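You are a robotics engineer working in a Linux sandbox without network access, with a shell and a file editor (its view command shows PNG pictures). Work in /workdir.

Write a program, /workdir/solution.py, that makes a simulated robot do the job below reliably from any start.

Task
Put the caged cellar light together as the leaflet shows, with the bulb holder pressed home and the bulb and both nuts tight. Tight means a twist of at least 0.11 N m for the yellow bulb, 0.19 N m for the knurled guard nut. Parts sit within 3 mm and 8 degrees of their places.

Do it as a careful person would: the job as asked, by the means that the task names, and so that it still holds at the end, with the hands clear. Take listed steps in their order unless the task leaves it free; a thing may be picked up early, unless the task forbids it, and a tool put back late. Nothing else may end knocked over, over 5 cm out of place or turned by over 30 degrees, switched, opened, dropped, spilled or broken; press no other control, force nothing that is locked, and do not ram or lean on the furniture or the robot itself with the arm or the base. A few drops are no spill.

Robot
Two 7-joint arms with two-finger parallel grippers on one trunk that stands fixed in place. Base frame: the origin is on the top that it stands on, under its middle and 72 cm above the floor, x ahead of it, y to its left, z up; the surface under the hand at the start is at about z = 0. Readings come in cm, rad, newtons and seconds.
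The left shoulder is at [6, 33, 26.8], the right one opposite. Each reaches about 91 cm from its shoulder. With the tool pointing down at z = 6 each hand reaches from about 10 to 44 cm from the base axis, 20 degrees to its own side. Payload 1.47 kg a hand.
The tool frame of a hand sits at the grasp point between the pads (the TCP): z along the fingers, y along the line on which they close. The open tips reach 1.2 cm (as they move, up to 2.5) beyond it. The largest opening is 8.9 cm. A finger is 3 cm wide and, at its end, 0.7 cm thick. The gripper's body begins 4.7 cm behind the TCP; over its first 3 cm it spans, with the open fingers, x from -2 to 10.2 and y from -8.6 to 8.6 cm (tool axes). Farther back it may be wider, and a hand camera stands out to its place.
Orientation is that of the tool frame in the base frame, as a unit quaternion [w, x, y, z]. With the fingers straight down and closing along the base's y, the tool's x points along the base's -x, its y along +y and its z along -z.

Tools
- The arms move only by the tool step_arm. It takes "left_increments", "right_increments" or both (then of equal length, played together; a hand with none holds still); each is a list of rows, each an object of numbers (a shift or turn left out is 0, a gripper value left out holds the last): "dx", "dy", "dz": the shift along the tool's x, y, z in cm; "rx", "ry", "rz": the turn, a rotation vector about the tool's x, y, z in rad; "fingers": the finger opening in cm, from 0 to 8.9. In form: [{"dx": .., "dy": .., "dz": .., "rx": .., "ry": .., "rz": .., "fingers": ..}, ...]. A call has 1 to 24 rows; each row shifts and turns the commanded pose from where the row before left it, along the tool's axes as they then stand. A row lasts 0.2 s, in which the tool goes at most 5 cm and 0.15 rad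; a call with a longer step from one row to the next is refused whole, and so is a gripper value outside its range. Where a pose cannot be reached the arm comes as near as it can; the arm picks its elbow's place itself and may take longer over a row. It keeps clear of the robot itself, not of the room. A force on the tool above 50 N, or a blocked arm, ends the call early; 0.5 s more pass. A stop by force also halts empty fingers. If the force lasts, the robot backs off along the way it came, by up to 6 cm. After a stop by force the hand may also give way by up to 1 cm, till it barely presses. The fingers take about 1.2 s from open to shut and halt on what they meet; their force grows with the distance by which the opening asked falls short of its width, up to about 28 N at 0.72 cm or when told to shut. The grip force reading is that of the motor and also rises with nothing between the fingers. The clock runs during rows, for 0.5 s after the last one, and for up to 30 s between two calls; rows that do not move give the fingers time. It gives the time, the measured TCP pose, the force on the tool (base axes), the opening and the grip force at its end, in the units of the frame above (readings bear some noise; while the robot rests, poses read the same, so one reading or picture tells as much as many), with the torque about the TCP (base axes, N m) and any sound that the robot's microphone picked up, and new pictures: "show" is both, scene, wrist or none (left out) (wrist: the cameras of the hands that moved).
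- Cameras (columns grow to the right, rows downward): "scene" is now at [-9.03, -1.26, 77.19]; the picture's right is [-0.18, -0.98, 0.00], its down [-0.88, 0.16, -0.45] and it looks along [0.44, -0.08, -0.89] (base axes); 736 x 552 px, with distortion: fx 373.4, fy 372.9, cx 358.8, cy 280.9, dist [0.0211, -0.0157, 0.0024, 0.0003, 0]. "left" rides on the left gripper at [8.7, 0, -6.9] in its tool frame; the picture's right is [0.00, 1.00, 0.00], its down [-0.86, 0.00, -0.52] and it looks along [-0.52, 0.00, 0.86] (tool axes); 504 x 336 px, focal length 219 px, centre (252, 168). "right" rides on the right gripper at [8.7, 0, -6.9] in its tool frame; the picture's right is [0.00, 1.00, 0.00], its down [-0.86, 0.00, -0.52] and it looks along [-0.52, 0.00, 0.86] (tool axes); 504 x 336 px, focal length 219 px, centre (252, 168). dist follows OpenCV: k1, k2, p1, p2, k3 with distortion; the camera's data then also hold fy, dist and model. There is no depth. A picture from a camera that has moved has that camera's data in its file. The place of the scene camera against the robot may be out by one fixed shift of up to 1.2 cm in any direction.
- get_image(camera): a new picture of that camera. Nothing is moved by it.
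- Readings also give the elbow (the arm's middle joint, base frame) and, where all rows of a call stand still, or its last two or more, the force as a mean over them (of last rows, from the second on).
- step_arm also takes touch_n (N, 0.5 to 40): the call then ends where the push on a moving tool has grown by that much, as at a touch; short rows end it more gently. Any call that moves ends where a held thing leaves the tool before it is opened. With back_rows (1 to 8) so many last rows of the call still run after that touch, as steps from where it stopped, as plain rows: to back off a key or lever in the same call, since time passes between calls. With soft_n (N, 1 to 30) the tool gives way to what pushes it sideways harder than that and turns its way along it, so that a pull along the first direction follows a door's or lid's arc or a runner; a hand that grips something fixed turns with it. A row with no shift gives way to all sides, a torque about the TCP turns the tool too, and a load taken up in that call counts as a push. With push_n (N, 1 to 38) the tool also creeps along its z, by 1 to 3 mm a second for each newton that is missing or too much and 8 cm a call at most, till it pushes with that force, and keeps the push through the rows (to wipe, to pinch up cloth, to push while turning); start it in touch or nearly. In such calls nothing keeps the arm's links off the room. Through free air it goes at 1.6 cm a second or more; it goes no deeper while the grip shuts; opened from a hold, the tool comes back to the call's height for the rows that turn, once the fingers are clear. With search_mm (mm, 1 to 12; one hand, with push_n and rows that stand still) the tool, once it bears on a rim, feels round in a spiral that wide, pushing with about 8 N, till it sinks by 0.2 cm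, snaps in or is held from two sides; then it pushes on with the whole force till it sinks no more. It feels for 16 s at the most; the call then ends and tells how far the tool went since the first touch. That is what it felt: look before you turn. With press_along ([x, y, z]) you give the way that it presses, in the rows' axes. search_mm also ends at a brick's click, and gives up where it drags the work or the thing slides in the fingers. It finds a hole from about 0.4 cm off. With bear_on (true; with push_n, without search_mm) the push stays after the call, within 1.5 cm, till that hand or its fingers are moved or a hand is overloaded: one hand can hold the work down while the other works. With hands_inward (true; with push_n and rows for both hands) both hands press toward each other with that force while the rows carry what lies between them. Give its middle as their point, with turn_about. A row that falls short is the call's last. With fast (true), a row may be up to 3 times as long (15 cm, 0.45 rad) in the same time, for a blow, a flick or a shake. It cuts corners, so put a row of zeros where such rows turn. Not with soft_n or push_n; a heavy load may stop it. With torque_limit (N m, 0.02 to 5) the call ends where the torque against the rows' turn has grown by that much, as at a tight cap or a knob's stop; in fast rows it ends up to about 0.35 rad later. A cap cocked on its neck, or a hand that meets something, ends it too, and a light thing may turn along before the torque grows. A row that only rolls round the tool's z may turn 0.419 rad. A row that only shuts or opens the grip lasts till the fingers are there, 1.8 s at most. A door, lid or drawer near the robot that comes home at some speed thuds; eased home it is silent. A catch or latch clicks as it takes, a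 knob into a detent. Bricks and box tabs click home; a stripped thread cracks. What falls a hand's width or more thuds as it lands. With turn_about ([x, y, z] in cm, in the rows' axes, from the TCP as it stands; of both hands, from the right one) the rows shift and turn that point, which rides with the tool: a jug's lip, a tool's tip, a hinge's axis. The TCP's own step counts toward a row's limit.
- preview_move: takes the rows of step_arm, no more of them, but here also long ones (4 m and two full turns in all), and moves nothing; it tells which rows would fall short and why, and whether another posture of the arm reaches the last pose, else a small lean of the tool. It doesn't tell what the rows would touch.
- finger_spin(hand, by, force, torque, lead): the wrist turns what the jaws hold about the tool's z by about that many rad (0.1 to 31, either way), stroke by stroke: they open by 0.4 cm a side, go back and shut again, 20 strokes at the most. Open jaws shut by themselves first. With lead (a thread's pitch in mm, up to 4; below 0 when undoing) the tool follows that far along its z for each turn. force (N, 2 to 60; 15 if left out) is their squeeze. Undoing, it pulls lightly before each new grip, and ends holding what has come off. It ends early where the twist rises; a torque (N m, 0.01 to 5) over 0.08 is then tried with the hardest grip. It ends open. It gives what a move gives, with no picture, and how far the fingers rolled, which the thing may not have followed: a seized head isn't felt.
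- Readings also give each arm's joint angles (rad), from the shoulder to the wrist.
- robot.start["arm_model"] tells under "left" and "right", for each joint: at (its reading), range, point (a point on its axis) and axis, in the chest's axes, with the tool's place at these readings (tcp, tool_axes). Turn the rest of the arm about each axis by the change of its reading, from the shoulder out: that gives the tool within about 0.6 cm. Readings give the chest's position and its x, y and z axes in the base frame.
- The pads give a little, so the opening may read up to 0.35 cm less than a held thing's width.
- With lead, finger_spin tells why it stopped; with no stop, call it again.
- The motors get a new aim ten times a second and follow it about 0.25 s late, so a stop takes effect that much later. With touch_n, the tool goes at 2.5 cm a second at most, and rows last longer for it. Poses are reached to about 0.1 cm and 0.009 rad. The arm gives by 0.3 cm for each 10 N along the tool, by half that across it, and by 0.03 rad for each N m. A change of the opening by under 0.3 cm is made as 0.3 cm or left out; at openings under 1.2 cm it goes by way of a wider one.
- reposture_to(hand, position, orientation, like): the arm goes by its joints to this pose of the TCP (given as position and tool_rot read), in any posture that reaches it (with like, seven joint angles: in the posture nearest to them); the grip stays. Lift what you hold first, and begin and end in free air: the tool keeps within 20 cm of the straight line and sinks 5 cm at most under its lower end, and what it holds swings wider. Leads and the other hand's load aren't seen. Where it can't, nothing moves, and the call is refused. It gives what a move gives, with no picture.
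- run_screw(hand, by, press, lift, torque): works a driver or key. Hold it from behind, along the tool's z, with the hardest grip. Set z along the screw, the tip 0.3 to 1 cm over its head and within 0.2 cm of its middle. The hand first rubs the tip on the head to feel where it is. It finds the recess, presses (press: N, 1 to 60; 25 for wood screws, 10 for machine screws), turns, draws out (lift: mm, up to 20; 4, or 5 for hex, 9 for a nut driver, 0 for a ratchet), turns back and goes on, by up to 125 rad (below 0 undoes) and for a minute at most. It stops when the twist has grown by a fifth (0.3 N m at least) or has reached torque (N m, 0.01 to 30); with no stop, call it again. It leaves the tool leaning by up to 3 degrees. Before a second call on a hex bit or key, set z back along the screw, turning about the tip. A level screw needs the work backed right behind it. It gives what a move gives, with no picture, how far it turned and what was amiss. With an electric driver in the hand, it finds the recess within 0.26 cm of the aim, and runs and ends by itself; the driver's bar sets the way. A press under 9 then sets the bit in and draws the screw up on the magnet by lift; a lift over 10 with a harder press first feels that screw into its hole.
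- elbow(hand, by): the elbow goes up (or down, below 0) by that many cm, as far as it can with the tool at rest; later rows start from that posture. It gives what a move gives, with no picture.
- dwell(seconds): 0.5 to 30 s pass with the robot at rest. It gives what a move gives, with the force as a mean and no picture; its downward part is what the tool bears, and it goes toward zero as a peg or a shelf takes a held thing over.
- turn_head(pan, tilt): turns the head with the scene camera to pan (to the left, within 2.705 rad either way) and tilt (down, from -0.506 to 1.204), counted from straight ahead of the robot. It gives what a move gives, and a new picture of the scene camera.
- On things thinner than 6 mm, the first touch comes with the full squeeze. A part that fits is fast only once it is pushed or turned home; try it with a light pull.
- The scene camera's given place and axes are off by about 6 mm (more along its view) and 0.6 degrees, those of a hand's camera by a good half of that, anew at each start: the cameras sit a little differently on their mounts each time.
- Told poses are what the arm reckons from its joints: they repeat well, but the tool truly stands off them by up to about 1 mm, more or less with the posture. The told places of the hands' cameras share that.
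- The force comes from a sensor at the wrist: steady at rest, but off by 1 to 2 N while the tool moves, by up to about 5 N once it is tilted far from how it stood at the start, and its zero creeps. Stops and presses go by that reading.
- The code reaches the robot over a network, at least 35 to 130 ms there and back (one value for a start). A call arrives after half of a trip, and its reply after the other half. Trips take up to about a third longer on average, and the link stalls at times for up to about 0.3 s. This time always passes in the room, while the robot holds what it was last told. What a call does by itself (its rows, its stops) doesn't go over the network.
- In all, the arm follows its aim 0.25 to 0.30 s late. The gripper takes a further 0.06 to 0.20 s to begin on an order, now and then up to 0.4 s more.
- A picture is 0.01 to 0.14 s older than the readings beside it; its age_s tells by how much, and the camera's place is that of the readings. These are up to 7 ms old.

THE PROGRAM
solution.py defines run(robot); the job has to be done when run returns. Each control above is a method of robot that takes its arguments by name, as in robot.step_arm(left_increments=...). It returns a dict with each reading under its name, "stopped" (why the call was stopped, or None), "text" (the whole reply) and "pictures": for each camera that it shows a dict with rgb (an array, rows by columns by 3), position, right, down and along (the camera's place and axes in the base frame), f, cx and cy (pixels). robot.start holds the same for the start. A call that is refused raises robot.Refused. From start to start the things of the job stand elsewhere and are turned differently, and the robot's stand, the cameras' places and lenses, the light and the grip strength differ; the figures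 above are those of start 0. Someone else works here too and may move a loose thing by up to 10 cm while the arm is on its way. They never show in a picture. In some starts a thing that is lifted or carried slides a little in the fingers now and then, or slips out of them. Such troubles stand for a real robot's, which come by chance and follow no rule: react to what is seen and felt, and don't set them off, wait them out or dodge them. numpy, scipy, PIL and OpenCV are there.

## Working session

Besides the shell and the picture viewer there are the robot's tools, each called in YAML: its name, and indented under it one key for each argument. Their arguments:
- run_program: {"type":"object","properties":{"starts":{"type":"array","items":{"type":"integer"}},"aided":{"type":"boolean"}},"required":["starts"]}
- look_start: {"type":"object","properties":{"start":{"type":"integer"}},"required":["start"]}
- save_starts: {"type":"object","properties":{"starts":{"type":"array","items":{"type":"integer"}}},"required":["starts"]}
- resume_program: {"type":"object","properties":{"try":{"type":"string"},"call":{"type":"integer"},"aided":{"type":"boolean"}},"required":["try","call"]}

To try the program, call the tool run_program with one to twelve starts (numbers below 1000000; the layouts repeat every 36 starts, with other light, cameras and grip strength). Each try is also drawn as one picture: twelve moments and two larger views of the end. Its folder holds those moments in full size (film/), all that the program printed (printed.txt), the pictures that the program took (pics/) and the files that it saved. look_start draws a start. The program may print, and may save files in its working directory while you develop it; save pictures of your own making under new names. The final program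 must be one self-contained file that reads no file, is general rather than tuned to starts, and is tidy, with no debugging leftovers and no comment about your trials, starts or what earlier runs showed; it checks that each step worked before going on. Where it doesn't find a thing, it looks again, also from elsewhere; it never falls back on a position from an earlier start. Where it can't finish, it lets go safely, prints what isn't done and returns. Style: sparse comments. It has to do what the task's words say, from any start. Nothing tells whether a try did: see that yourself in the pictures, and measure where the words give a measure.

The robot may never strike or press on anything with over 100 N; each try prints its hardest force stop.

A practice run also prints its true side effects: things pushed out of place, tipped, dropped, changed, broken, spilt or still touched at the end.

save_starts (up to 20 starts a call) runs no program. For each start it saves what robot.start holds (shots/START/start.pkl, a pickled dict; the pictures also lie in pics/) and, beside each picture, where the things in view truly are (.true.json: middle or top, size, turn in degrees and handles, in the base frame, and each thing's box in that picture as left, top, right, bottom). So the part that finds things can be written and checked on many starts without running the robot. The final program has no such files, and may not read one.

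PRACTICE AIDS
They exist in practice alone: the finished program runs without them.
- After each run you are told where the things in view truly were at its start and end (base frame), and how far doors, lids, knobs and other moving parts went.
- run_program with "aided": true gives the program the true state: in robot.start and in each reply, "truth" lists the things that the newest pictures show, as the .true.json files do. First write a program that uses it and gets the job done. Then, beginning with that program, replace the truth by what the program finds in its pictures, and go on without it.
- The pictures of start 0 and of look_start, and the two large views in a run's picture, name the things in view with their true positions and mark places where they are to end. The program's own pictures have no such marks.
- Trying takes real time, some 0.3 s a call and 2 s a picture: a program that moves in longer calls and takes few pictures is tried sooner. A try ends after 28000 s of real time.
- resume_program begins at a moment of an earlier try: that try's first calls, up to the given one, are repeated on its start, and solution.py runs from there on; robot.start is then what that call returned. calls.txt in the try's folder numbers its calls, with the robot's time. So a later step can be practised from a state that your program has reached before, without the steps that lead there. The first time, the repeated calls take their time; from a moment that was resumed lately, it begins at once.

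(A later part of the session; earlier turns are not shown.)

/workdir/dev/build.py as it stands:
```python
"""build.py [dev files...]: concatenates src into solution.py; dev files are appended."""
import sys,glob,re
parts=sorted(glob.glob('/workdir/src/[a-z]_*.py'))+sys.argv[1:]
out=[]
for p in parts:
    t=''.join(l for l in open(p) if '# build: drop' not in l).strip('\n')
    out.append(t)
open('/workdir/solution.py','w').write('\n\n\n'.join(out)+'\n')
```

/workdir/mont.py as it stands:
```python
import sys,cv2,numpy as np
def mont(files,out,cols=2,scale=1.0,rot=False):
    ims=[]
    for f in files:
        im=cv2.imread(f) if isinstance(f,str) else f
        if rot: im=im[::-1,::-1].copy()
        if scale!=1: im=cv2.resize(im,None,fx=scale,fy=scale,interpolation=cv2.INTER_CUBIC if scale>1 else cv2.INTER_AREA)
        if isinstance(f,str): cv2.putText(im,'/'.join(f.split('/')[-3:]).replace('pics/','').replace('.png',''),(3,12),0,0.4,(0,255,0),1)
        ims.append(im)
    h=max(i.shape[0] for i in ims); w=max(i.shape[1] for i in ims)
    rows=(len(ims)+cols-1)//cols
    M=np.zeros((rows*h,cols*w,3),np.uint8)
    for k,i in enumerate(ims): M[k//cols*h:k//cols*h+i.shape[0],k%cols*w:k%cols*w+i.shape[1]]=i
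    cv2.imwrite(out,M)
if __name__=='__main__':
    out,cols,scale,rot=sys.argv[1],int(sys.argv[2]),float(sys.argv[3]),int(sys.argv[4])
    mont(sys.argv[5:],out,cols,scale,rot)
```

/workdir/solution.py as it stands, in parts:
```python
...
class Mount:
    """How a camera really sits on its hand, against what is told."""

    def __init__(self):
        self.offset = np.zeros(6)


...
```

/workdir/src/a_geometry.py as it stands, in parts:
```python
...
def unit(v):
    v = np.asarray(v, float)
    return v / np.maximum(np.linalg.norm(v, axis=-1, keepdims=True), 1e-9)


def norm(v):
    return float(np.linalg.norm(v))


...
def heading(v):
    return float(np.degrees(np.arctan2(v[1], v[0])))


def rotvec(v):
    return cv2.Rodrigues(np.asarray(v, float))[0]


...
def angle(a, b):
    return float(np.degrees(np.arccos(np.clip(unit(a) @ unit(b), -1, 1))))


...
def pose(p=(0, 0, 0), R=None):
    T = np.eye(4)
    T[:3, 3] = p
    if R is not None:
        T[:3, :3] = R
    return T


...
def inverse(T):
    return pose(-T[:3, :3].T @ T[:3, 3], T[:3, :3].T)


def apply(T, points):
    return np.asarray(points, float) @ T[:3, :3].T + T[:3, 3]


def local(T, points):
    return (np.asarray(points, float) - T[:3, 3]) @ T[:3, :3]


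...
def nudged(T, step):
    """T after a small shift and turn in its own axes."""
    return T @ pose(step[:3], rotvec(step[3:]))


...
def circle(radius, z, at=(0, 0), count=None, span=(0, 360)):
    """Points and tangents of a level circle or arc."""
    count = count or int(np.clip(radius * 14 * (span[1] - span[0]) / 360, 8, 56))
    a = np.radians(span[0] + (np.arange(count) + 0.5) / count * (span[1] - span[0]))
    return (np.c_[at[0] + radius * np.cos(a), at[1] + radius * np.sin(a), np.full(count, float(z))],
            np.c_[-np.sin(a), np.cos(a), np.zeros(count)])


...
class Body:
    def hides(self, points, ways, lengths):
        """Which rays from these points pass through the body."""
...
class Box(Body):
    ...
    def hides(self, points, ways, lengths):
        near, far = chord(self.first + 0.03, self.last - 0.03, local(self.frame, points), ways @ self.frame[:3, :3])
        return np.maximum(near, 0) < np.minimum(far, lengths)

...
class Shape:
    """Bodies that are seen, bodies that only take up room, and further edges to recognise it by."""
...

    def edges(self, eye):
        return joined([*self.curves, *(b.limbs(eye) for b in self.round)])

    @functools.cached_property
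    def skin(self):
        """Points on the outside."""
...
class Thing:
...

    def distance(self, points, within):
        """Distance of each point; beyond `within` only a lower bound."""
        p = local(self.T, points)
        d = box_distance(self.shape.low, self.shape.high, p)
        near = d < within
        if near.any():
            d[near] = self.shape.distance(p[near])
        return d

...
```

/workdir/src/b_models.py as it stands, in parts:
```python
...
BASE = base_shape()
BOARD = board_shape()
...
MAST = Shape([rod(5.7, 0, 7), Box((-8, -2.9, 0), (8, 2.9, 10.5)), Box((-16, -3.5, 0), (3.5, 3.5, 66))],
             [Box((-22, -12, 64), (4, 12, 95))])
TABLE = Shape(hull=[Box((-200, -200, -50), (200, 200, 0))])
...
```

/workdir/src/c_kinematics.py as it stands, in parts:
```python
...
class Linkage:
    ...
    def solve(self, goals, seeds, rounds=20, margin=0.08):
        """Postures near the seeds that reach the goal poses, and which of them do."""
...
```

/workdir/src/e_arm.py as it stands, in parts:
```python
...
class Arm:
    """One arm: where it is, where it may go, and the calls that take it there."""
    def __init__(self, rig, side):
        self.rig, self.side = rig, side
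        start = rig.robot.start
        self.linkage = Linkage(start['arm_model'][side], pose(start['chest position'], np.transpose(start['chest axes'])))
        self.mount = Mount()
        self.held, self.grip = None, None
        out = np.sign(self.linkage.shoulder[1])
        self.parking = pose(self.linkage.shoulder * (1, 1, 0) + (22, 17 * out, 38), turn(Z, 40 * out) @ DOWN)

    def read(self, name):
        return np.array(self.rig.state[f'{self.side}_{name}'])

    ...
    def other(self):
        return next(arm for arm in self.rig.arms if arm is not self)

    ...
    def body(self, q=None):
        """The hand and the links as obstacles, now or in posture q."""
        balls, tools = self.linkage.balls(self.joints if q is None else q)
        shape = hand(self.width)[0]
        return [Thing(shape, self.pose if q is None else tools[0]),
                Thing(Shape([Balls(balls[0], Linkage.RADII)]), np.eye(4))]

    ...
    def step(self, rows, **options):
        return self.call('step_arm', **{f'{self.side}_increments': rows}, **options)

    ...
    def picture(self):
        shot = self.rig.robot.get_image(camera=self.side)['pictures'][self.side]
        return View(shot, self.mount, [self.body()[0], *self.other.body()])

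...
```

run_program:
  starts: [24,25,26,27,28,29,30,31,32,33,34,35]
  aided: true

```text
start 24: the program ran to its end; ended at 39 s after 18 calls; force stops 0; side effects: none; picture: runs/014_start24/film.png
truly, at the start (base frame, cm): copper collar middle [17.7, -7.5, 2.0], turned 86.0 degrees; globe gasket middle [21.2, 18.8, 2.3], turned -90.0 degrees; glass globe middle [21.2, 9.0, 6.8], turned -90.0 degrees; wire guard middle [37.8, 17.6, 7.5], turned 176.0 degrees; porcelain bulb holder middle [31.2, -21.0, 4.2], turned -90.0 degrees; yellow bulb middle [35.7, -13.9, 3.0], turned 93.0 degrees; knurled guard nut middle [39.2, -1.3, 0.8], turned 75.0 degrees; knurled guard nut middle [11.6, -3.7, 0.8], turned -60.0 degrees; cellar light leaflet middle [57.0, -10.0, 13.3], turned -89.0 degrees; light base middle [26.8, -6.0, 3.9], turned -90.0 degrees; light parts board middle [26.2, -6.0, 1.6], turned -90.0 degrees; projector lamp middle [29.8, 36.3, 4.6], turned -90.0 degrees
truly, at the end (base frame, cm): copper collar middle [17.7, -7.5, 2.0], turned 86.0 degrees; globe gasket middle [21.2, 18.8, 2.3], turned -90.0 degrees; glass globe middle [21.2, 9.0, 6.8], turned -90.0 degrees; wire guard middle [37.8, 17.6, 7.5], turned 176.0 degrees; porcelain bulb holder middle [31.2, -21.0, 4.2], turned -90.0 degrees; yellow bulb middle [35.7, -13.9, 3.0], turned 93.0 degrees; knurled guard nut middle [39.2, -1.3, 0.8], turned 75.0 degrees; knurled guard nut middle [11.6, -3.7, 0.8], turned -60.0 degrees; light base middle [26.8, -6.0, 3.9], turned -90.0 degrees; light parts board middle [26.2, -6.0, 1.6], turned -90.0 degrees; cellar light leaflet middle [57.0, -10.0, 13.3], turned -89.0 degrees; slide carrier middle [32.0, 44.3, 3.3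], turned 0.0 degrees; projector lamp middle [29.8, 36.3, 4.6], turned -90.0 degrees; lens barrel middle [39.7, 44.7, 3.6], turned -90.0 degrees; fan wheel middle [26.5, 45.3, 2.2], turned -90.0 degrees; barrel holder middle [39.0, 36.3, 4.0], turned -90.0 degrees

start 25: the program ran to its end; ended at 35 s after 18 calls; force stops 0; side effects: none; picture: runs/014_start25/film.png
truly, at the start (base frame, cm): copper collar middle [43.2, -14.1, 1.4], turned -126.0 degrees; globe gasket middle [26.2, 13.8, 2.3], turned -90.0 degrees; glass globe middle [13.3, -4.2, 3.1], turned 88.0 degrees; wire guard middle [43.8, 13.4, 7.4], turned -172.0 degrees; porcelain bulb holder middle [36.2, -26.0, 4.2], turned -90.0 degrees; yellow bulb middle [42.7, -4.9, 2.3], turned 60.0 degrees; knurled guard nut middle [32.5, -43.7, 0.8], turned 103.0 degrees; knurled guard nut middle [20.2, -14.3, 1.1], turned 175.0 degrees; light base middle [31.8, -11.0, 3.9], turned -90.0 degrees; light parts board middle [31.2, -11.0, 1.6], turned -90.0 degrees; cellar light leaflet middle [60.3, -20.5, 13.3], turned -91.0 degrees
truly, at the end (base frame, cm): copper collar middle [43.2, -14.1, 1.4], turned -126.0 degrees; globe gasket middle [26.2, 13.8, 2.3], turned -90.0 degrees; glass globe middle [13.3, -4.2, 3.1], turned 88.0 degrees; wire guard middle [43.8, 13.4, 7.4], turned -172.0 degrees; porcelain bulb holder middle [36.2, -26.0, 4.2], turned -90.0 degrees; yellow bulb middle [42.7, -4.9, 2.3], turned 60.0 degrees; knurled guard nut middle [32.5, -43.7, 0.8], turned 103.0 degrees; knurled guard nut middle [20.2, -14.3, 1.1], turned 175.0 degrees; light base middle [31.8, -11.0, 3.9], turned -90.0 degrees; light parts board middle [31.2, -11.0, 1.6], turned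 -90.0 degrees; cellar light leaflet middle [60.3, -20.5, 13.3], turned -91.0 degrees; fan cap middle [25.5, 41.4, 1.6], turned -90.0 degrees; fan wheel middle [31.5, 40.3, 2.2], turned -90.0 degrees; slide carrier middle [37.0, 39.3, 3.3], turned 0.0 degrees; projector base middle [29.3, 61.8, 5.9], turned -90.0 degrees; projector lamp middle [34.8, 31.3, 4.6], turned -90.0 degrees

start 26: the program ran to its end; ended at 31 s after 20 calls; force stops 0; side effects: none; picture: runs/014_start26/film.png
truly, at the start (base frame, cm): copper collar middle [39.3, -5.0, 0.8], turned 161.0 degrees; globe gasket middle [21.2, 18.8, 2.3], turned -90.0 degrees; glass globe middle [11.7, 12.0, 5.6], turned 98.0 degrees; wire guard middle [33.2, 18.3, 7.7], turned 89.0 degrees; porcelain bulb holder middle [31.2, -21.0, 4.2], turned -90.0 degrees; yellow bulb middle [39.8, -28.0, 1.7], turned 81.0 degrees; knurled guard nut middle [15.1, -11.2, 1.0], turned -54.0 degrees; knurled guard nut middle [21.1, -21.6, 2.0], turned 31.0 degrees; light base middle [26.8, -6.0, 3.9], turned -90.0 degrees; cellar light leaflet middle [56.4, -1.2, 13.3], turned -85.0 degrees; light parts board middle [26.2, -6.0, 1.6], turned -90.0 degrees
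truly, at the end (base frame, cm): copper collar middle [39.3, -5.0, 0.8], turned 161.0 degrees; globe gasket middle [21.2, 18.8, 2.3], turned -90.0 degrees; glass globe middle [11.7, 12.0, 5.6], turned 98.0 degrees; wire guard middle [33.2, 18.3, 7.7], turned 89.0 degrees; porcelain bulb holder middle [31.2, -21.0, 4.2], turned -90.0 degrees; yellow bulb middle [39.8, -28.0, 1.7], turned 81.0 degrees; knurled guard nut middle [15.1, -11.2, 1.0], turned -54.0 degrees; knurled guard nut middle [21.1, -21.6, 2.0], turned 31.0 degrees; light base middle [26.8, -6.0, 3.9], turned -90.0 degrees; light parts board middle [26.2, -6.0, 1.6], turned -90.0 degrees; cellar light leaflet middle [56.4, -1.2, 13.3], turned -85.0 degrees; slide carrier middle [32.0, 44.3, 3.3], turned 0.0 degrees; projector lamp middle [29.8, 36.3, 4.6], turned -90.0 degrees; fan wheel middle [26.5, 45.3, 2.2], turned -90.0 degrees; lens barrel middle [39.7, 44.7, 3.6], turned -90.0 degrees; fan cap middle [20.5, 46.4, 1.6], turned -90.0 degrees

start 27: the program ran to its end; ended at 29 s after 19 calls; force stops 0; side effects: none; picture: runs/014_start27/film.png
truly, at the start (base frame, cm): copper collar middle [21.3, -15.2, 2.0], turned -60.0 degrees; globe gasket middle [26.2, 3.8, 2.3], turned -90.0 degrees; glass globe middle [17.1, -5.5, 6.1], turned 164.0 degrees; wire guard middle [38.1, 5.8, 7.7], turned -90.0 degrees; porcelain bulb holder middle [36.2, -36.0, 4.2], turned -90.0 degrees; knurled guard nut middle [17.5, -24.4, 0.8], turned -179.0 degrees; knurled guard nut middle [23.2, -50.8, 2.0], turned 38.0 degrees; cellar light leaflet middle [55.4, -30.7, 13.3], turned -89.0 degrees; light base middle [31.8, -21.0, 3.9], turned -90.0 degrees; projector lamp middle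 [34.8, 21.3, 4.6], turned -90.0 degrees; light parts board middle [31.2, -21.0, 1.6], turned -90.0 degrees; barrel holder middle [44.0, 21.3, 4.0], turned -90.0 degrees; knurled hood nut middle [26.5, 20.0, 1.8], turned -90.0 degrees
truly, at the end (base frame, cm): copper collar middle [21.3, -15.2, 2.0], turned -60.0 degrees; globe gasket middle [26.2, 3.8, 2.3], turned -90.0 degrees; glass globe middle [17.1, -5.5, 6.1], turned 164.0 degrees; wire guard middle [38.1, 5.8, 7.7], turned -90.0 degrees; porcelain bulb holder middle [36.2, -36.0, 4.2], turned -90.0 degrees; yellow bulb middle [16.8, -46.1, 1.8], turned -152.0 degrees; knurled guard nut middle [17.5, -24.4, 0.8], turned -179.0 degrees; knurled guard nut middle [23.2, -50.8, 2.0], turned 38.0 degrees; light base middle [31.8, -21.0, 3.9], turned -90.0 degrees; light parts board middle [31.2, -21.0, 1.6], turned -90.0 degrees; cellar light leaflet middle [55.4, -30.7, 13.3], turned -89.0 degrees; projector base middle [29.3, 51.7, 5.9], turned -90.0 degrees; fan cap middle [25.5, 31.4, 1.6], turned -90.0 degrees; brass-framed lens middle [29.5, 72.3, 3.7], turned -90.0 degrees; fan wheel middle [31.5, 30.3, 2.2], turned -90.0 degrees; slide carrier middle [37.0, 29.3, 3.3], turned 0.0 degrees

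start 28: the program ran to its end; ended at 41 s after 18 calls; force stops 0; side effects: none; picture: runs/014_start28/film.png
truly, at the start (base frame, cm): copper collar middle [39.8, -17.9, 0.8], turned -156.0 degrees; globe gasket middle [21.2, 18.8, 2.3], turned -90.0 degrees; glass globe middle [7.7, 7.8, 3.1], turned -88.0 degrees; wire guard middle [38.2, 16.2, 7.4], turned 96.0 degrees; porcelain bulb holder middle [31.2, -21.0, 4.2], turned -90.0 degrees; yellow bulb middle [14.4, -24.5, 2.3], turned -177.0 degrees; knurled guard nut middle [40.6, -24.4, 0.8], turned 7.0 degrees; knurled guard nut middle [22.1, -38.3, 0.8], turned 26.0 degrees; cellar light leaflet middle [56.7, -7.5, 13.3], turned -86.0 degrees; light base middle [26.8, -6.0, 3.9], turned -90.0 degrees; light parts board middle [26.2, -6.0, 1.6], turned -90.0 degrees; barrel holder middle [39.0, 36.3, 4.0], turned -90.0 degrees
truly, at the end (base frame, cm): copper collar middle [39.8, -17.9, 0.8], turned -156.0 degrees; globe gasket middle [21.2, 18.8, 2.3], turned -90.0 degrees; glass globe middle [7.7, 7.8, 3.1], turned -88.0 degrees; wire guard middle [38.2, 16.2, 7.4], turned 96.0 degrees; porcelain bulb holder middle [31.2, -21.0, 4.2], turned -90.0 degrees; yellow bulb middle [14.4, -24.5, 2.3], turned -177.0 degrees; knurled guard nut middle [40.6, -24.4, 0.8], turned 7.0 degrees; knurled guard nut middle [22.1, -38.3, 0.8], turned 26.0 degrees; light base middle [26.8, -6.0, 3.9], turned -90.0 degrees; light parts board middle [26.2, -6.0, 1.6], turned -90.0 degrees; cellar light leaflet middle [56.7, -7.5, 13.3], turned -86.0 degrees; slide carrier middle [32.0, 44.3, 3.3], turned 0.0 degrees; projector lamp middle [29.8, 36.3, 4.6], turned -90.0 degrees; fan wheel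 middle [26.5, 45.3, 2.2], turned -90.0 degrees; lens barrel middle [39.7, 44.7, 3.6], turned -90.0 degrees; fan cap middle [20.5, 46.4, 1.6], turned -90.0 degrees

start 29: the program ran to its end; ended at 35 s after 18 calls; force stops 0; side effects: none; picture: runs/014_start29/film.png
truly, at the start (base frame, cm): copper collar middle [45.6, -28.9, 0.8], turned 19.0 degrees; globe gasket middle [26.2, 13.8, 2.3], turned -90.0 degrees; glass globe middle [12.2, -11.0, 3.1], turned -80.0 degrees; wire guard middle [37.3, 11.6, 7.7], turned -104.0 degrees; porcelain bulb holder middle [36.2, -26.0, 4.2], turned -90.0 degrees; yellow bulb middle [51.5, -9.2, 1.8], turned 160.0 degrees; knurled guard nut middle [44.7, -21.7, 0.8], turned -98.0 degrees; cellar light leaflet middle [63.4, -10.5, 13.3], turned -89.0 degrees; light base middle [31.8, -11.0, 3.9], turned -90.0 degrees; light parts board middle [31.2, -11.0, 1.6], turned -90.0 degrees; barrel holder middle [44.0, 31.3, 4.0], turned -90.0 degrees; projector lamp middle [34.8, 31.3, 4.6], turned -90.0 degrees
truly, at the end (base frame, cm): copper collar middle [45.6, -28.9, 0.8], turned 19.0 degrees; globe gasket middle [26.2, 13.8, 2.3], turned -90.0 degrees; glass globe middle [12.2, -11.0, 3.1], turned -80.0 degrees; wire guard middle [37.3, 11.6, 7.7], turned -104.0 degrees; porcelain bulb holder middle [36.2, -26.0, 4.2], turned -90.0 degrees; yellow bulb middle [51.5, -9.2, 1.8], turned 160.0 degrees; knurled guard nut middle [44.7, -21.7, 0.8], turned -98.0 degrees; knurled guard nut middle [29.0, -40.5, 2.0], turned 96.0 degrees; light base middle [31.8, -11.0, 3.9], turned -90.0 degrees; light parts board middle [31.2, -11.0, 1.6], turned -90.0 degrees; cellar light leaflet middle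 [63.4, -10.5, 13.3], turned -89.0 degrees; fan cap middle [25.5, 41.4, 1.6], turned -90.0 degrees; fan wheel middle [31.5, 40.3, 2.2], turned -90.0 degrees; slide carrier middle [37.0, 39.3, 3.3], turned 0.0 degrees; projector base middle [29.3, 61.8, 5.9], turned -90.0 degrees; projector lamp middle [34.8, 31.3, 4.6], turned -90.0 degrees

start 30: the program ran to its end; ended at 30 s after 19 calls; force stops 0; side effects: none; picture: runs/014_start30/film.png
truly, at the start (base frame, cm): copper collar middle [46.1, -32.8, 0.8], turned 45.0 degrees; globe gasket middle [26.2, 13.8, 2.3], turned -90.0 degrees; glass globe middle [16.8, -2.2, 5.6], turned -150.0 degrees; wire guard middle [36.0, 9.0, 7.7], turned -90.0 degrees; porcelain bulb holder middle [36.2, -26.0, 4.2], turned -90.0 degrees; yellow bulb middle [19.1, -22.5, 2.3], turned 167.0 degrees; knurled guard nut middle [18.7, -28.3, 0.8], turned 63.0 degrees; knurled guard nut middle [43.4, -19.7, 0.8], turned 89.0 degrees; light base middle [31.8, -11.0, 3.9], turned -90.0 degrees; light parts board middle [31.2, -11.0, 1.6], turned -90.0 degrees; cellar light leaflet middle [63.0, -16.6, 13.3], turned -91.0 degrees
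truly, at the end (base frame, cm): copper collar middle [46.1, -32.8, 0.8], turned 45.0 degrees; globe gasket middle [26.2, 13.8, 2.3], turned -90.0 degrees; glass globe middle [16.8, -2.2, 5.6], turned -150.0 degrees; wire guard middle [36.0, 9.0, 7.7], turned -90.0 degrees; porcelain bulb holder middle [36.2, -26.0, 4.2], turned -90.0 degrees; yellow bulb middle [19.1, -22.5, 2.3], turned 167.0 degrees; knurled guard nut middle [18.7, -28.3, 0.8], turned 63.0 degrees; knurled guard nut middle [43.4, -19.7, 0.8], turned 89.0 degrees; light base middle [31.8, -11.0, 3.9], turned -90.0 degrees; light parts board middle [31.2, -11.0, 1.6], turned -90.0 degrees; cellar light leaflet middle [63.0, -16.6, 13.3], turned -91.0 degrees; fan cap middle [25.5, 41.4, 1.6], turned -90.0 degrees; fan wheel middle [31.5, 40.3, 2.2], turned -90.0 degrees; slide carrier middle [37.0, 39.3, 3.3], turned 0.0 degrees; projector base middle [29.3, 61.7, 5.9], turned -90.0 degrees; projector lamp middle [34.8, 31.3, 4.6], turned -90.0 degrees

start 31: the program ran to its end; ended at 31 s after 20 calls; force stops 0; side effects: none; picture: runs/014_start31/film.png
truly, at the start (base frame, cm): copper collar middle [45.7, -32.9, 0.8], turned 77.0 degrees; globe gasket middle [26.2, 8.8, 2.3], turned -90.0 degrees; glass globe middle [12.6, -13.3, 3.1], turned -83.0 degrees; wire guard middle [43.4, 7.4, 7.3], turned 99.0 degrees; porcelain bulb holder middle [36.2, -31.0, 4.2], turned -90.0 degrees; yellow bulb middle [48.5, -12.2, 1.8], turned 45.0 degrees; knurled guard nut middle [23.0, -32.0, 2.0], turned 87.0 degrees; knurled guard nut middle [27.8, -32.7, 2.0], turned 84.0 degrees; cellar light leaflet middle [62.6, -22.3, 13.3], turned -93.0 degrees; light base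 middle [31.8, -16.0, 3.9], turned -90.0 degrees; light parts board middle [31.2, -16.0, 1.6], turned -90.0 degrees; barrel holder middle [44.0, 26.3, 4.0], turned -90.0 degrees; projector lamp middle [34.8, 26.3, 4.6], turned -90.0 degrees
truly, at the end (base frame, cm): copper collar middle [45.7, -32.9, 0.8], turned 77.0 degrees; globe gasket middle [26.2, 8.8, 2.3], turned -90.0 degrees; glass globe middle [12.6, -13.3, 3.1], turned -83.0 degrees; wire guard middle [43.4, 7.4, 7.3], turned 99.0 degrees; porcelain bulb holder middle [36.2, -31.0, 4.2], turned -90.0 degrees; yellow bulb middle [48.5, -12.2, 1.8], turned 45.0 degrees; knurled guard nut middle [23.0, -32.0, 2.0], turned 87.0 degrees; knurled guard nut middle [27.8, -32.7, 2.0], turned 84.0 degrees; light base middle [31.8, -16.0, 3.9], turned -90.0 degrees; light parts board middle [31.2, -16.0, 1.6], turned -90.0 degrees; cellar light leaflet middle [62.6, -22.3, 13.3], turned -93.0 degrees; projector base middle [29.3, 56.8, 5.9], turned -90.0 degrees; fan cap middle [25.5, 36.4, 1.6], turned -90.0 degrees; fan wheel middle [31.5, 35.3, 2.2], turned -90.0 degrees; slide carrier middle [37.0, 34.3, 3.3], turned 0.0 degrees; knurled hood nut middle [26.5, 30.6, 1.8], turned -90.0 degrees

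start 32: the program ran to its end; ended at 40 s after 18 calls; force stops 0; side effects: none; picture: runs/014_start32/film.png
truly, at the start (base frame, cm): copper collar middle [27.6, 6.2, 2.0], turned -13.0 degrees; globe gasket middle [26.2, 13.8, 2.3], turned -90.0 degrees; glass globe middle [17.3, -7.5, 6.2], turned -108.0 degrees; wire guard middle [43.4, 10.8, 7.3], turned 91.0 degrees; porcelain bulb holder middle [36.2, -26.0, 4.2], turned -90.0 degrees; yellow bulb middle [19.0, -37.4, 2.2], turned 154.0 degrees; knurled guard nut middle [43.3, -23.6, 0.8], turned -41.0 degrees; knurled guard nut middle [18.6, -18.4, 0.8], turned 49.0 degrees; cellar light leaflet middle [63.1, -7.9, 13.3], turned -91.0 degrees; light base middle [31.8, -11.0, 3.9], turned -90.0 degrees; light parts board middle [31.2, -11.0, 1.6], turned -90.0 degrees; barrel holder middle [44.0, 31.3, 4.0], turned -90.0 degrees; projector lamp middle [34.8, 31.3, 4.6], turned -90.0 degrees
truly, at the end (base frame, cm): copper collar middle [27.6, 6.2, 2.0], turned -13.0 degrees; globe gasket middle [26.2, 13.8, 2.3], turned -90.0 degrees; glass globe middle [17.3, -7.5, 6.2], turned -108.0 degrees; wire guard middle [43.4, 10.8, 7.3], turned 91.0 degrees; porcelain bulb holder middle [36.2, -26.0, 4.2], turned -90.0 degrees; yellow bulb middle [19.0, -37.4, 2.2], turned 154.0 degrees; knurled guard nut middle [43.3, -23.6, 0.8], turned -41.0 degrees; knurled guard nut middle [18.6, -18.4, 0.8], turned 49.0 degrees; light base middle [31.8, -11.0, 3.9], turned -90.0 degrees; light parts board middle [31.2, -11.0, 1.6], turned -90.0 degrees; cellar light leaflet middle [63.1, -7.9, 13.3], turned -91.0 degrees; fan cap middle [25.5, 41.4, 1.6], turned -90.0 degrees; fan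 wheel middle [31.5, 40.3, 2.2], turned -90.0 degrees; slide carrier middle [37.0, 39.3, 3.3], turned 0.0 degrees; projector base middle [29.3, 61.8, 5.9], turned -90.0 degrees; projector lamp middle [34.8, 31.3, 4.6], turned -90.0 degrees

start 33: the program ran to its end; ended at 24 s after 20 calls; force stops 0; side effects: none; picture: runs/014_start33/film.png
truly, at the start (base frame, cm): copper collar middle [22.2, -28.6, 2.0], turned -13.0 degrees; globe gasket middle [26.2, 8.8, 2.3], turned -90.0 degrees; glass globe middle [17.5, -11.0, 6.2], turned 149.0 degrees; wire guard middle [42.8, 10.3, 7.5], turned -152.0 degrees; porcelain bulb holder middle [36.2, -31.0, 4.2], turned -90.0 degrees; yellow bulb middle [27.7, -44.1, 3.0], turned -66.0 degrees; knurled guard nut middle [17.1, -20.8, 0.8], turned -46.0 degrees; knurled guard nut middle [28.8, -47.9, 0.8], turned -87.0 degrees; cellar light leaflet middle [63.4, -13.1, 13.3], turned -90.0 degrees; light base middle [31.8, -16.0, 3.9], turned -90.0 degrees; light parts board middle [31.2, -16.0, 1.6], turned -90.0 degrees; barrel holder middle [44.0, 26.3, 4.0], turned -90.0 degrees; projector lamp middle [34.8, 26.3, 4.6], turned -90.0 degrees
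truly, at the end (base frame, cm): copper collar middle [22.2, -28.6, 2.0], turned -13.0 degrees; globe gasket middle [26.2, 8.8, 2.3], turned -90.0 degrees; glass globe middle [17.5, -11.0, 6.2], turned 149.0 degrees; wire guard middle [42.8, 10.3, 7.5], turned -152.0 degrees; porcelain bulb holder middle [36.2, -31.0, 4.2], turned -90.0 degrees; yellow bulb middle [27.7, -44.1, 3.0], turned -66.0 degrees; knurled guard nut middle [17.1, -20.8, 0.8], turned -46.0 degrees; knurled guard nut middle [28.8, -47.9, 0.8], turned -87.0 degrees; light base middle [31.8, -16.0, 3.9], turned -90.0 degrees; light parts board middle [31.2, -16.0, 1.6], turned -90.0 degrees; cellar light leaflet middle [63.4, -13.1, 13.3], turned -90.0 degrees; projector base middle [29.3, 56.7, 5.9], turned -90.0 degrees; fan cap middle [25.5, 36.4, 1.6], turned -90.0 degrees; fan wheel middle [31.5, 35.3, 2.2], turned -90.0 degrees; slide carrier middle [37.0, 34.3, 3.3], turned 0.0 degrees; knurled hood nut middle [26.5, 30.6, 1.8], turned -90.0 degrees

start 34: the program crashed; ended at 0 s after 0 calls; force stops 0; side effects: none; picture: runs/014_start34/film.png
truly, at the start (base frame, cm): globe gasket middle [26.2, -6.2, 2.3], turned -90.0 degrees; glass globe middle [46.1, -21.2, 5.6], turned 6.0 degrees; wire guard middle [44.4, -4.8, 7.2], turned -120.0 degrees; porcelain bulb holder middle [36.2, -46.0, 4.2], turned -90.0 degrees; yellow bulb middle [46.1, -31.6, 1.8], turned 4.0 degrees; knurled guard nut middle [44.7, -42.6, 0.8], turned -6.0 degrees; knurled guard nut middle [40.7, -59.5, 2.0], turned 117.0 degrees; barrel holder middle [44.0, 11.3, 4.0], turned -90.0 degrees; projector lamp middle [34.8, 11.3, 4.6], turned -90.0 degrees; lens barrel middle [44.7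, 19.7, 3.6], turned -90.0 degrees; projector parts board middle [36.0, 15.8, 1.4], turned -90.0 degrees; slide carrier middle [37.0, 19.3, 3.3], turned 0.0 degrees; knurled hood nut middle [26.5, 10.0, 1.8], turned -90.0 degrees; knurled hood nut middle [26.5, 15.6, 1.8], turned -90.0 degrees; light base middle [31.8, -31.0, 3.9], turned -90.0 degrees; fan wheel middle [31.5, 20.3, 2.2], turned -90.0 degrees
truly, at the end (base frame, cm): globe gasket middle [26.2, -6.2, 2.3], turned -90.0 degrees; glass globe middle [46.1, -21.2, 5.6], turned 6.0 degrees; wire guard middle [44.4, -4.8, 7.2], turned -120.0 degrees; porcelain bulb holder middle [36.2, -46.0, 4.2], turned -90.0 degrees; yellow bulb middle [46.1, -31.6, 1.8], turned 4.0 degrees; knurled guard nut middle [44.7, -42.6, 0.8], turned -6.0 degrees; knurled guard nut middle [40.7, -59.5, 2.0], turned 117.0 degrees; barrel holder middle [44.0, 11.3, 4.0], turned -90.0 degrees; projector lamp middle [34.8, 11.3, 4.6], turned -90.0 degrees; lens barrel middle [44.7, 19.7, 3.6], turned -90.0 degrees; projector parts board middle [36.0, 15.8, 1.4], turned -90.0 degrees; slide carrier middle [37.0, 19.3, 3.3], turned 0.0 degrees; knurled hood nut middle [26.5, 10.0, 1.8], turned -90.0 degrees; knurled hood nut middle [26.5, 15.6, 1.8], turned -90.0 degrees; light base middle [31.8, -31.0, 3.9], turned -90.0 degrees; fan wheel middle [31.5, 20.3, 2.2], turned -90.0 degrees
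Traceback (most recent call last):
  File "solution.py", line 780, in run
    b=np.array(tr['light parts board']['centre'])*(1,1,0)
               ~~^^^^^^^^^^^^^^^^^^^^^
KeyError: 'light parts board'

start 35: the program ran to its end; ended at 36 s after 19 calls; force stops 0; side effects: none; picture: runs/014_start35/film.png
truly, at the start (base frame, cm): copper collar middle [29.6, -29.9, 2.0], turned -113.0 degrees; globe gasket middle [26.2, 18.8, 2.3], turned -90.0 degrees; glass globe middle [18.1, -5.7, 6.2], turned -100.0 degrees; wire guard middle [43.7, 15.4, 7.4], turned 37.0 degrees; porcelain bulb holder middle [36.2, -21.0, 4.2], turned -90.0 degrees; yellow bulb middle [11.2, -9.2, 1.8], turned 110.0 degrees; knurled guard nut middle [19.4, -28.6, 0.8], turned 116.0 degrees; knurled guard nut middle [42.5, -9.5, 1.2], turned 91.0 degrees; cellar light leaflet middle [63.2, -7.0, 13.3], turned -90.0 degrees; light base middle [31.8, -6.0, 3.9], turned -90.0 degrees; light parts board middle [31.2, -6.0, 1.6], turned -90.0 degrees
truly, at the end (base frame, cm): copper collar middle [29.6, -29.9, 2.0], turned -113.0 degrees; globe gasket middle [26.2, 18.8, 2.3], turned -90.0 degrees; glass globe middle [18.1, -5.7, 6.2], turned -100.0 degrees; wire guard middle [43.7, 15.4, 7.4], turned 37.0 degrees; porcelain bulb holder middle [36.2, -21.0, 4.2], turned -90.0 degrees; yellow bulb middle [11.2, -9.2, 1.8], turned 110.0 degrees; knurled guard nut middle [19.4, -28.6, 0.8], turned 116.0 degrees; knurled guard nut middle [42.5, -9.5, 1.2], turned 91.0 degrees; light base middle [31.8, -6.0, 3.9], turned -90.0 degrees; light parts board middle [31.2, -6.0, 1.6], turned -90.0 degrees; cellar light leaflet middle [63.2, -7.0, 13.3], turned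 -90.0 degrees; projector lamp middle [34.8, 36.3, 4.6], turned -90.0 degrees; fan cap middle [25.5, 46.4, 1.6], turned -90.0 degrees; slide carrier middle [37.0, 44.3, 3.3], turned 0.0 degrees; fan wheel middle [31.5, 45.3, 2.2], turned -90.0 degrees; knurled hood nut middle [26.5, 40.6, 1.8], turned -90.0 degrees
```

```bash
cd /workdir
sed -i "s/b=np.array(tr\['light parts board'\]\['centre'\])\*(1,1,0)/b=np.array(tr['light base']['centre'])*(1,1,0)-(0.6,0,0)/; /lf=tr/d" dev/survey0.py; python3 dev/build.py dev/survey0.py
cat > src/d_vision.py <<'E'
from c_kinematics import *  # build: drop

BINS = 8


class Mount:
    """How a camera really sits on its hand, against what is told."""

    def __init__(self):
        self.offset = np.zeros(6)


class View:
    """A picture, with the parts of the robot that stood in its way."""

    def __init__(self, shot, mount, blockers):
        self.rgb, self.mount, self.blockers = np.asarray(shot['rgb']), mount, blockers
        self.image = cv2.GaussianBlur(self.rgb.astype(np.float32), (0, 0), 0.7)
        u, _, v = np.linalg.svd(np.array([shot['right'], shot['down'], shot['along']]).T)
        self.told, self.focus = pose(shot['position'], u @ v), shot['f']
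        self.centre, self.size = np.array([shot['cx'], shot['cy']]) - 0.5, np.array(self.rgb.shape[1::-1])
        self.maps = {}

    @property
    def T(self):
        return nudged(self.told, self.mount.offset)

    @property
    def eye(self):
        return self.T[:3, 3]

    def project(self, points):
        q = local(self.T, points)
        return q[..., :2] / np.maximum(q[..., 2:], 0.1) * self.focus + self.centre

    def shows(self, points, others=()):
        pixels, eye = self.project(points), self.eye
        seen = ((pixels > 3) & (pixels < self.size - 4)).all(1)
        for thing in [*self.blockers, *others]:
            if seen.any():
                seen[seen] = ~thing.hides(points[seen], eye)
        return seen

    def normals(self, points, tangents):
        return unit(self.project(points + 0.01 * tangents) - self.project(points))[:, ::-1] * (1, -1)

    def outline(self, thing, others):
        """The edge points of a thing that are in sight, and their normals in the picture."""
        points, tangents = thing.edges(self.eye)
        seen = self.shows(points, [thing, *(t for t in others if t is not thing)])
        return points[seen], self.normals(points[seen], tangents[seen])

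    def sample(self, image, pixels):
        pixels = np.asarray(pixels, np.float32)
        return cv2.remap(image, pixels[..., 0], pixels[..., 1], cv2.INTER_LINEAR, borderMode=cv2.BORDER_REPLICATE)

    def nearest_edges(self, pixels, normals, reach):
        """How far along each normal the likeliest edge lies, and how clear it is."""
        steps = np.arange(-reach - 1, reach + 1.01, 0.5)
        lines = pixels[:, None] + steps[:, None] * normals[:, None]
        aside = 1.2 * normals[:, None, ::-1] * (1, -1)
        left, middle, right = (self.sample(self.image, lines + k * aside) for k in (-1, 0, 1))
        profile = (left + middle + right) / 3
        slope = np.linalg.norm(profile[:, 2:] - profile[:, :-2], axis=2)
        skew = np.linalg.norm(right - left, axis=2)[:, 2:-2] / 2.4
        before, here, after = slope[:, :-2], slope[:, 1:-1], slope[:, 2:]
        strength = np.maximum(here - 1.5 * skew - 1.5, 0)
        strength = (here >= before) * (here > after) * strength / (strength + 5)
        best = np.arange(len(pixels)), (strength * np.exp(-(steps[2:-2] / reach) ** 2 * 1.4)).argmax(1)
        bend = np.minimum(before - 2 * here + after, -1e-6)[best]
        return steps[2:-2][best[1]] + np.clip(0.25 * (before - after)[best] / bend, -0.25, 0.25), strength[best]

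    def edge_map(self, spread):
        """For each direction, how much more of an edge there is near each pixel than in other directions."""
        if spread not in self.maps:
            du, dv = (cv2.Sobel(self.image, -1, *order) / 8 for order in ((1, 0), (0, 1)))
            double = (du ** 2 - dv ** 2 + 2j * du * dv).sum(2)
            slope, direction = np.sqrt(np.abs(double)), np.angle(double) / 2
            grid = np.dstack(np.meshgrid(*map(np.arange, self.size)))
            across = np.dstack([np.cos(direction), np.sin(direction)])
            crest = (slope >= self.sample(slope, grid + across)) & (slope >= self.sample(slope, grid - across))
            strength = np.maximum(slope - 2.5, 0)
            strength = crest * strength / (strength + 4)
            disc = cv2.getStructuringElement(cv2.MORPH_ELLIPSE, (2 * spread + 1,) * 2)
            maps = []
            for k in range(BINS):
                aligned = strength * np.maximum(np.cos(2 * (direction - np.pi * k / BINS)), 0) ** 3
                maps.append(cv2.GaussianBlur(cv2.dilate(aligned.astype(np.float32), disc), (0, 0), 0.5 * spread))
            self.maps[spread] = np.pad(maps - 0.6 * np.mean(maps, 0), ((0, 0), (1, 1), (1, 1)))
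        return self.maps[spread]

    def responses(self, points, normals, shifts, spread):
        """The mean answer of the edge map to the points, for each shift of them."""
        maps, T = self.edge_map(spread), self.T
        a, b = local(T, points).T.astype(np.float32), (shifts @ T[:3, :3]).T.astype(np.float32)
        scale = np.float32(self.focus) / np.maximum(a[2] + b[2, :, None], 1)
        u, v = (np.clip((a[k] + b[k, :, None]) * scale + np.float32(self.centre[k] + 1.5), 0, self.size[k] + 1)
                .astype(np.int32) for k in (0, 1))
        bins = np.round(np.arctan2(normals[:, 1], normals[:, 0]) / np.pi * BINS).astype(np.int32) % BINS
        return maps.take((bins * maps.shape[1] + v) * maps.shape[2] + u).mean(1)


class Unknown:
    """A thing whose pose is to be fitted: how far it may be off along and about the axes of a frame."""

    def __init__(self, thing, slack, frame=None):
        self.thing, self.slack = thing, np.array(slack, float)
        self.frame = pose(thing.middle) if frame is None else frame
        self.start, self.step = inverse(self.frame) @ thing.T, np.zeros(6)

    def update(self, change):
        self.step += change
        self.thing.T = self.frame @ pose(self.step[:3], rotvec(self.step[3:])) @ self.start


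def fit(unknowns, views, others=(), reaches=(5, 4, 3, 2, 2), calibrate=False):
    """Moves the things, and on request the camera mounts, until their edges lie on those in the pictures."""
    mounts = list(dict.fromkeys(view.mount for view in views)) if calibrate else []
    others = list(dict.fromkeys([*others, *(u.thing for u in unknowns)]))
    first_mount, first_view = 6 * len(unknowns), 6 * (len(unknowns) + len(mounts))
    slack = np.concatenate([*(u.slack for u in unknowns), *[(0.4, 0.4, 0.4, 0.008, 0.008, 0.008)] * len(mounts),
                            np.full(3 * len(views), 0.03)])
    for reach in reaches:
        rows, misses, weights = [], [], []
        for (i, unknown), (j, view) in itertools.product(enumerate(unknowns), enumerate(views)):
            points, normals = view.outline(unknown.thing, others)
            if len(points) < 4:
                continue
            miss, weight = view.nearest_edges(view.project(points), normals, reach)
            T = view.T
            q = local(T, points)
            pull = np.c_[normals, -(normals * q[:, :2]).sum(1) / q[:, 2]] * view.focus / q[:, 2:]
            own = pull @ T[:3, :3].T @ unknown.frame[:3, :3]
            J = np.zeros((len(points), len(slack)))
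            J[:, 6 * i:6 * i + 6] = np.c_[own, np.cross(local(unknown.frame, points) - unknown.step[:3], own)]
            J[:, first_view + 3 * j:first_view + 3 * j + 3] = pull
            if calibrate:
                k = first_mount + 6 * mounts.index(view.mount)
                J[:, k:k + 6] = -np.c_[pull, np.cross(q, pull)]
            rows.append(J), misses.append(miss), weights.append(weight)
        if not rows:
            return
        J, miss, weight = map(np.concatenate, (rows, misses, weights))
        now = np.concatenate([*(u.step for u in unknowns), *(m.offset for m in mounts), np.zeros(3 * len(views))])
        change = np.zeros(len(slack))
        for _ in range(5):
            trust = weight / (1 + ((miss - J @ change) / (0.3 * reach)) ** 2) / (0.5 * reach) ** 2
            change = np.linalg.solve(J.T @ (J * trust[:, None]) + np.diag(slack ** -2),
                                     J.T @ (trust * miss) - now / slack ** 2)
        for i, unknown in enumerate(unknowns):
            unknown.update(change[6 * i:6 * i + 6])
        for k, mount in enumerate(mounts):
            mount.offset = mount.offset + change[first_mount + 6 * k:first_mount + 6 * k + 6]


def agreement(thing, views, others=()):
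    """The share of the thing's visible edges that the pictures bear out."""
    found, count = 0.0, 15
    for view in views:
        points, normals = view.outline(thing, others)
        if len(points):
            miss, strength = view.nearest_edges(view.project(points), normals, 2)
            found, count = found + (strength * np.exp(-miss ** 2 / 1.5)).sum(), count + len(points)
    return found / count


def sweep(shape, R, places, views, others, spread, count=48):
    """How well the shape matches the pictures in attitude R with its middle at each of the places."""
    total, seen = np.zeros(len(places)), np.full(len(places), 0.7)
    _, tiles = np.unique(np.floor(places[:, :2] / 14) @ (100, 1), return_inverse=True)
    for tile in range(tiles.max() + 1):
        index = np.flatnonzero(tiles == tile)
        middle = places[index].mean(0)
        model = Thing(shape, pose(middle - R @ shape.middle, R))
        for view, sight in zip(views, others):
            chosen = index[sight[index]]
            if not len(chosen):
                continue
            points, tangents = model.edges(view.eye)
            some = np.linspace(0, len(points) - 1, min(len(points), 2 * count)).astype(int)
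            some = some[~model.hides(points[some], view.eye)]
            some = some[::max(1, round(len(some) / count))]
            total[chosen] += view.responses(points[some], view.normals(points[some], tangents[some]),
                                            places[chosen] - middle, spread)
            seen[chosen] += 1
    return total / seen
E
python3 - <<'E'
s=open('/workdir/src/a_geometry.py').read()
s=s.replace('''    def distance(self, points, within):''','''    def edges(self, eye):
        points, tangents = self.shape.edges(local(self.T, eye))
        return apply(self.T, points), tangents @ self.T[:3, :3].T

    def distance(self, points, within):''')
open('/workdir/src/a_geometry.py','w').write(s)
E
cat > dev/data.py <<'E'
import sys,pickle,glob,time,json
sys.path.insert(0,'/workdir/src'); sys.path.insert(0,'/workdir')
from e_arm import *
import mont
np.set_printoptions(precision=2,suppress=True,linewidth=170)
class FakeRobot:
    def __init__(s,start): s.start=start
class FakeRig:
    def __init__(s,start):
        s.robot=FakeRobot(start); s.state=start; s.things=[Thing(TABLE,np.eye(4)),Thing(MAST,np.eye(4))]
        s.arms=[Arm(s,'left'),Arm(s,'right')]
_rig={}
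def load(s):
    st=pickle.load(open(f'/workdir/shots/{s}/start.pkl','rb'))
    log=pickle.load(open(sorted(glob.glob(f'/workdir/runs/01[2-5]_start{s}/log.pkl'))[-1],'rb'))
    rig=FakeRig(st); A={a.side:a for a in rig.arms}
    first=[View(st['pictures'][h],A[h].mount,[A[h].body()[0],*A[h].other.body()]) for h in A]
    views=[]; truth={}
    for side,pic,state,tr in log:
        rig.state=state; a=A[side]; v=View(pic,a.mount,[a.body()[0],*a.other.body()]); v.tool=a.pose; v.side=side; views.append(v)
        for t in tr: truth.setdefault(t['name'],{})[tuple(np.round(np.array(t['centre'][:2])/2)) if 'nut' in t['name'] else 0]=t
    return rig,first,views,{k:list(v.values()) for k,v in truth.items()}
def overlay(things,views,out,others=(),cols=3,size=420,focus=None,rad=None,rot=True):
    ims=[]
    for v in views:
        pts=np.concatenate([v.project(v.outline(t,[*things,*others])[0]) for t in things])
        if focus is not None:
            c=v.project(np.array(focus,float)); h=rad*v.focus/local(v.T,focus)[2]
        elif len(pts): c=(pts.min(0)+pts.max(0))/2; h=(pts.max(0)-pts.min(0)).max()/2+10
        else: continue
        k=size/2/h; A=np.array([[-k,0,size/2+k*c[0]],[0,-k,size/2+k*c[1]]])
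        im=cv2.warpAffine(np.ascontiguousarray(v.rgb[...,::-1]),A,(size,size),flags=cv2.INTER_CUBIC)
        for p in np.clip(pts@A[:,:2].T+A[:,2],-9,9999): cv2.circle(im,tuple((p*4).astype(int)),4,(0,255,0),-1,cv2.LINE_AA,2)
        ims.append(im)
    if out: mont.mont(ims,out,cols)
    return ims
E
cat > dev/t_cal.py <<'E'
from data import *
WHOLE=Shape([*BOARD.opaque,*BASE.opaque],curves=[*BOARD.curves,*[c for c in BASE.curves]])
res={}
for s in map(int,sys.argv[1:]):
    rig,first,views,tr=load(s); t0=time.time()
    g=np.array(list(itertools.product(np.arange(15,45,0.6),np.arange(-45,15,0.6),[0])))
    sc=0
    for sh in(BOARD,BASE):
        pl=g+sh.middle; sc=sc+sweep(sh,np.eye(3),pl,first,[v.shows(pl) for v in first],4,100)
    b=g[sc.argmax()]; far=np.linalg.norm(g-b,axis=1)>3
    bt=np.array(tr['light parts board'][0]['centre'])*(1,1,0)
    board,base=Thing(BOARD,pose(b)),Thing(BASE,pose(b))
    U=lambda:[Unknown(t,(1,1,.01,.001,.001,.03),t.T) for t in(board,base)]
    fit(U(),views,rig.things,(12,10,8,6,5,4,3,2,2),True)
    print(s,(b-bt)[:2],'sc %.2f %.2f'%(sc.max(),sc[far].max()),(board.T[:2,3]-bt[:2]),(base.T[:2,3]-bt[:2]),'yaw %.2f %.2f'%(heading(board.T[:,0]),heading(base.T[:,0])),'agr %.2f %.2f'%(agreement(board,views,[base]),agreement(base,views,[board])),*[np.r_[a.mount.offset[:3],np.degrees(a.mount.offset[3:])] for a in rig.arms],'%.1f'%(time.time()-t0))
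    pickle.dump((board.T,base.T,[a.mount.offset for a in rig.arms]),open(f'/tmp/cal{s}.pkl','wb'))
E
cd dev; python3 t_cal.py 0 1 2 3 4 5
```

```text
0 [-0.  -0.2] sc 0.52 0.32 [-0.06 -0.04] [-0.07 -0.  ] yaw 0.02 -0.03 agr 0.68 0.59 [ 0.36 -0.02 -0.69 -0.04  0.05 -0.11] [ 0.   -0.08 -0.13 -0.26 -0.07  0.06] 1.2
1 [-0.  -0.4] sc 0.48 0.32 [ 0.1  -0.04] [ 0.09 -0.03] yaw 0.07 0.08 agr 0.69 0.59 [ 0.08 -0.21  0.48  0.15  0.13  0.11] [-0.39  0.25  0.54  0.12  0.13  0.05] 1.2
2 [-0.  -0.4] sc 0.49 0.29 [-0.11 -0.12] [-0.12 -0.07] yaw -0.03 -0.03 agr 0.71 0.61 [ 0.43 -0.04 -0.04 -0.2   0.06  0.2 ] [ 0.36 -0.05  1.06  0.02 -0.17 -0.01] 1.3
3 [ 0.6 -0.6] sc 0.54 0.41 [0.15 0.01] [0.14 0.05] yaw 0.15 0.13 agr 0.69 0.60 [ 0.13  0.04 -0.24  0.22 -0.21  0.18] [ 0.4   0.08 -1.35 -0.1   0.27 -0.27] 1.1
4 [-0.  0.] sc 0.48 0.30 [0.   0.04] [0.   0.07] yaw 0.02 0.08 agr 0.64 0.50 [-0.03 -0.08  0.01 -0.06 -0.09 -0.1 ] [ 0.22  0.01 -0.15 -0.2   0.36  0.37] 1.2
5 [0.6 0.2] sc 0.46 0.30 [-0.03 -0.05] [-0.02 -0.04] yaw -0.03 -0.05 agr 0.62 0.54 [-0.28 -0.22 -0.39  0.12 -0.16  0.14] [ 0.16  0.16  0.4  -0.17  0.23 -0.4 ] 1.1
```

run_program:
  starts: [34]
  aided: true

```text
start 34: the program ran to its end; ended at 26 s after 20 calls; force stops 0; side effects: none; picture: runs/015_start34/film.png
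truly, at the start (base frame, cm): globe gasket middle [26.2, -6.2, 2.3], turned -90.0 degrees; glass globe middle [46.1, -21.2, 5.6], turned 6.0 degrees; wire guard middle [44.4, -4.8, 7.2], turned -120.0 degrees; porcelain bulb holder middle [36.2, -46.0, 4.2], turned -90.0 degrees; yellow bulb middle [46.1, -31.6, 1.8], turned 4.0 degrees; knurled guard nut middle [44.7, -42.6, 0.8], turned -6.0 degrees; knurled guard nut middle [40.7, -59.5, 2.0], turned 117.0 degrees; barrel holder middle [44.0, 11.3, 4.0], turned -90.0 degrees; projector lamp middle [34.8, 11.3, 4.6], turned -90.0 degrees; lens barrel middle [44.7, 19.7, 3.6], turned -90.0 degrees; projector parts board middle [36.0, 15.8, 1.4], turned -90.0 degrees; slide carrier middle [37.0, 19.3, 3.3], turned 0.0 degrees; knurled hood nut middle [26.5, 10.0, 1.8], turned -90.0 degrees; knurled hood nut middle [26.5, 15.6, 1.8], turned -90.0 degrees; light base middle [31.8, -31.0, 3.9], turned -90.0 degrees; fan wheel middle [31.5, 20.3, 2.2], turned -90.0 degrees
truly, at the end (base frame, cm): copper collar middle [16.6, -58.7, 0.8], turned -112.0 degrees; globe gasket middle [26.2, -6.2, 2.3], turned -90.0 degrees; glass globe middle [46.1, -21.2, 5.6], turned 6.0 degrees; wire guard middle [44.4, -4.8, 7.2], turned -120.0 degrees; porcelain bulb holder middle [36.2, -46.0, 4.2], turned -90.0 degrees; yellow bulb middle [46.1, -31.6, 1.8], turned 4.0 degrees; knurled guard nut middle [44.7, -42.6, 0.8], turned -6.0 degrees; knurled guard nut middle [40.7, -59.5, 2.0], turned 117.0 degrees; light base middle [31.8, -31.0, 3.9], turned -90.0 degrees; light parts board middle [31.2, -31.0, 1.6], turned -90.0 degrees; cellar light leaflet middle [62.6, -32.4, 13.3], turned -89.0 degrees; brass-framed lens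 middle [29.5, 62.3, 3.7], turned -90.0 degrees; projector base middle [29.3, 41.8, 5.9], turned -90.0 degrees; steel-framed lens middle [29.5, 65.4, 3.7], turned -90.0 degrees; lamp hood middle [42.5, 65.5, 5.0], turned -90.0 degrees; colour slide middle [29.5, 68.5, 3.7], turned -90.0 degrees
```

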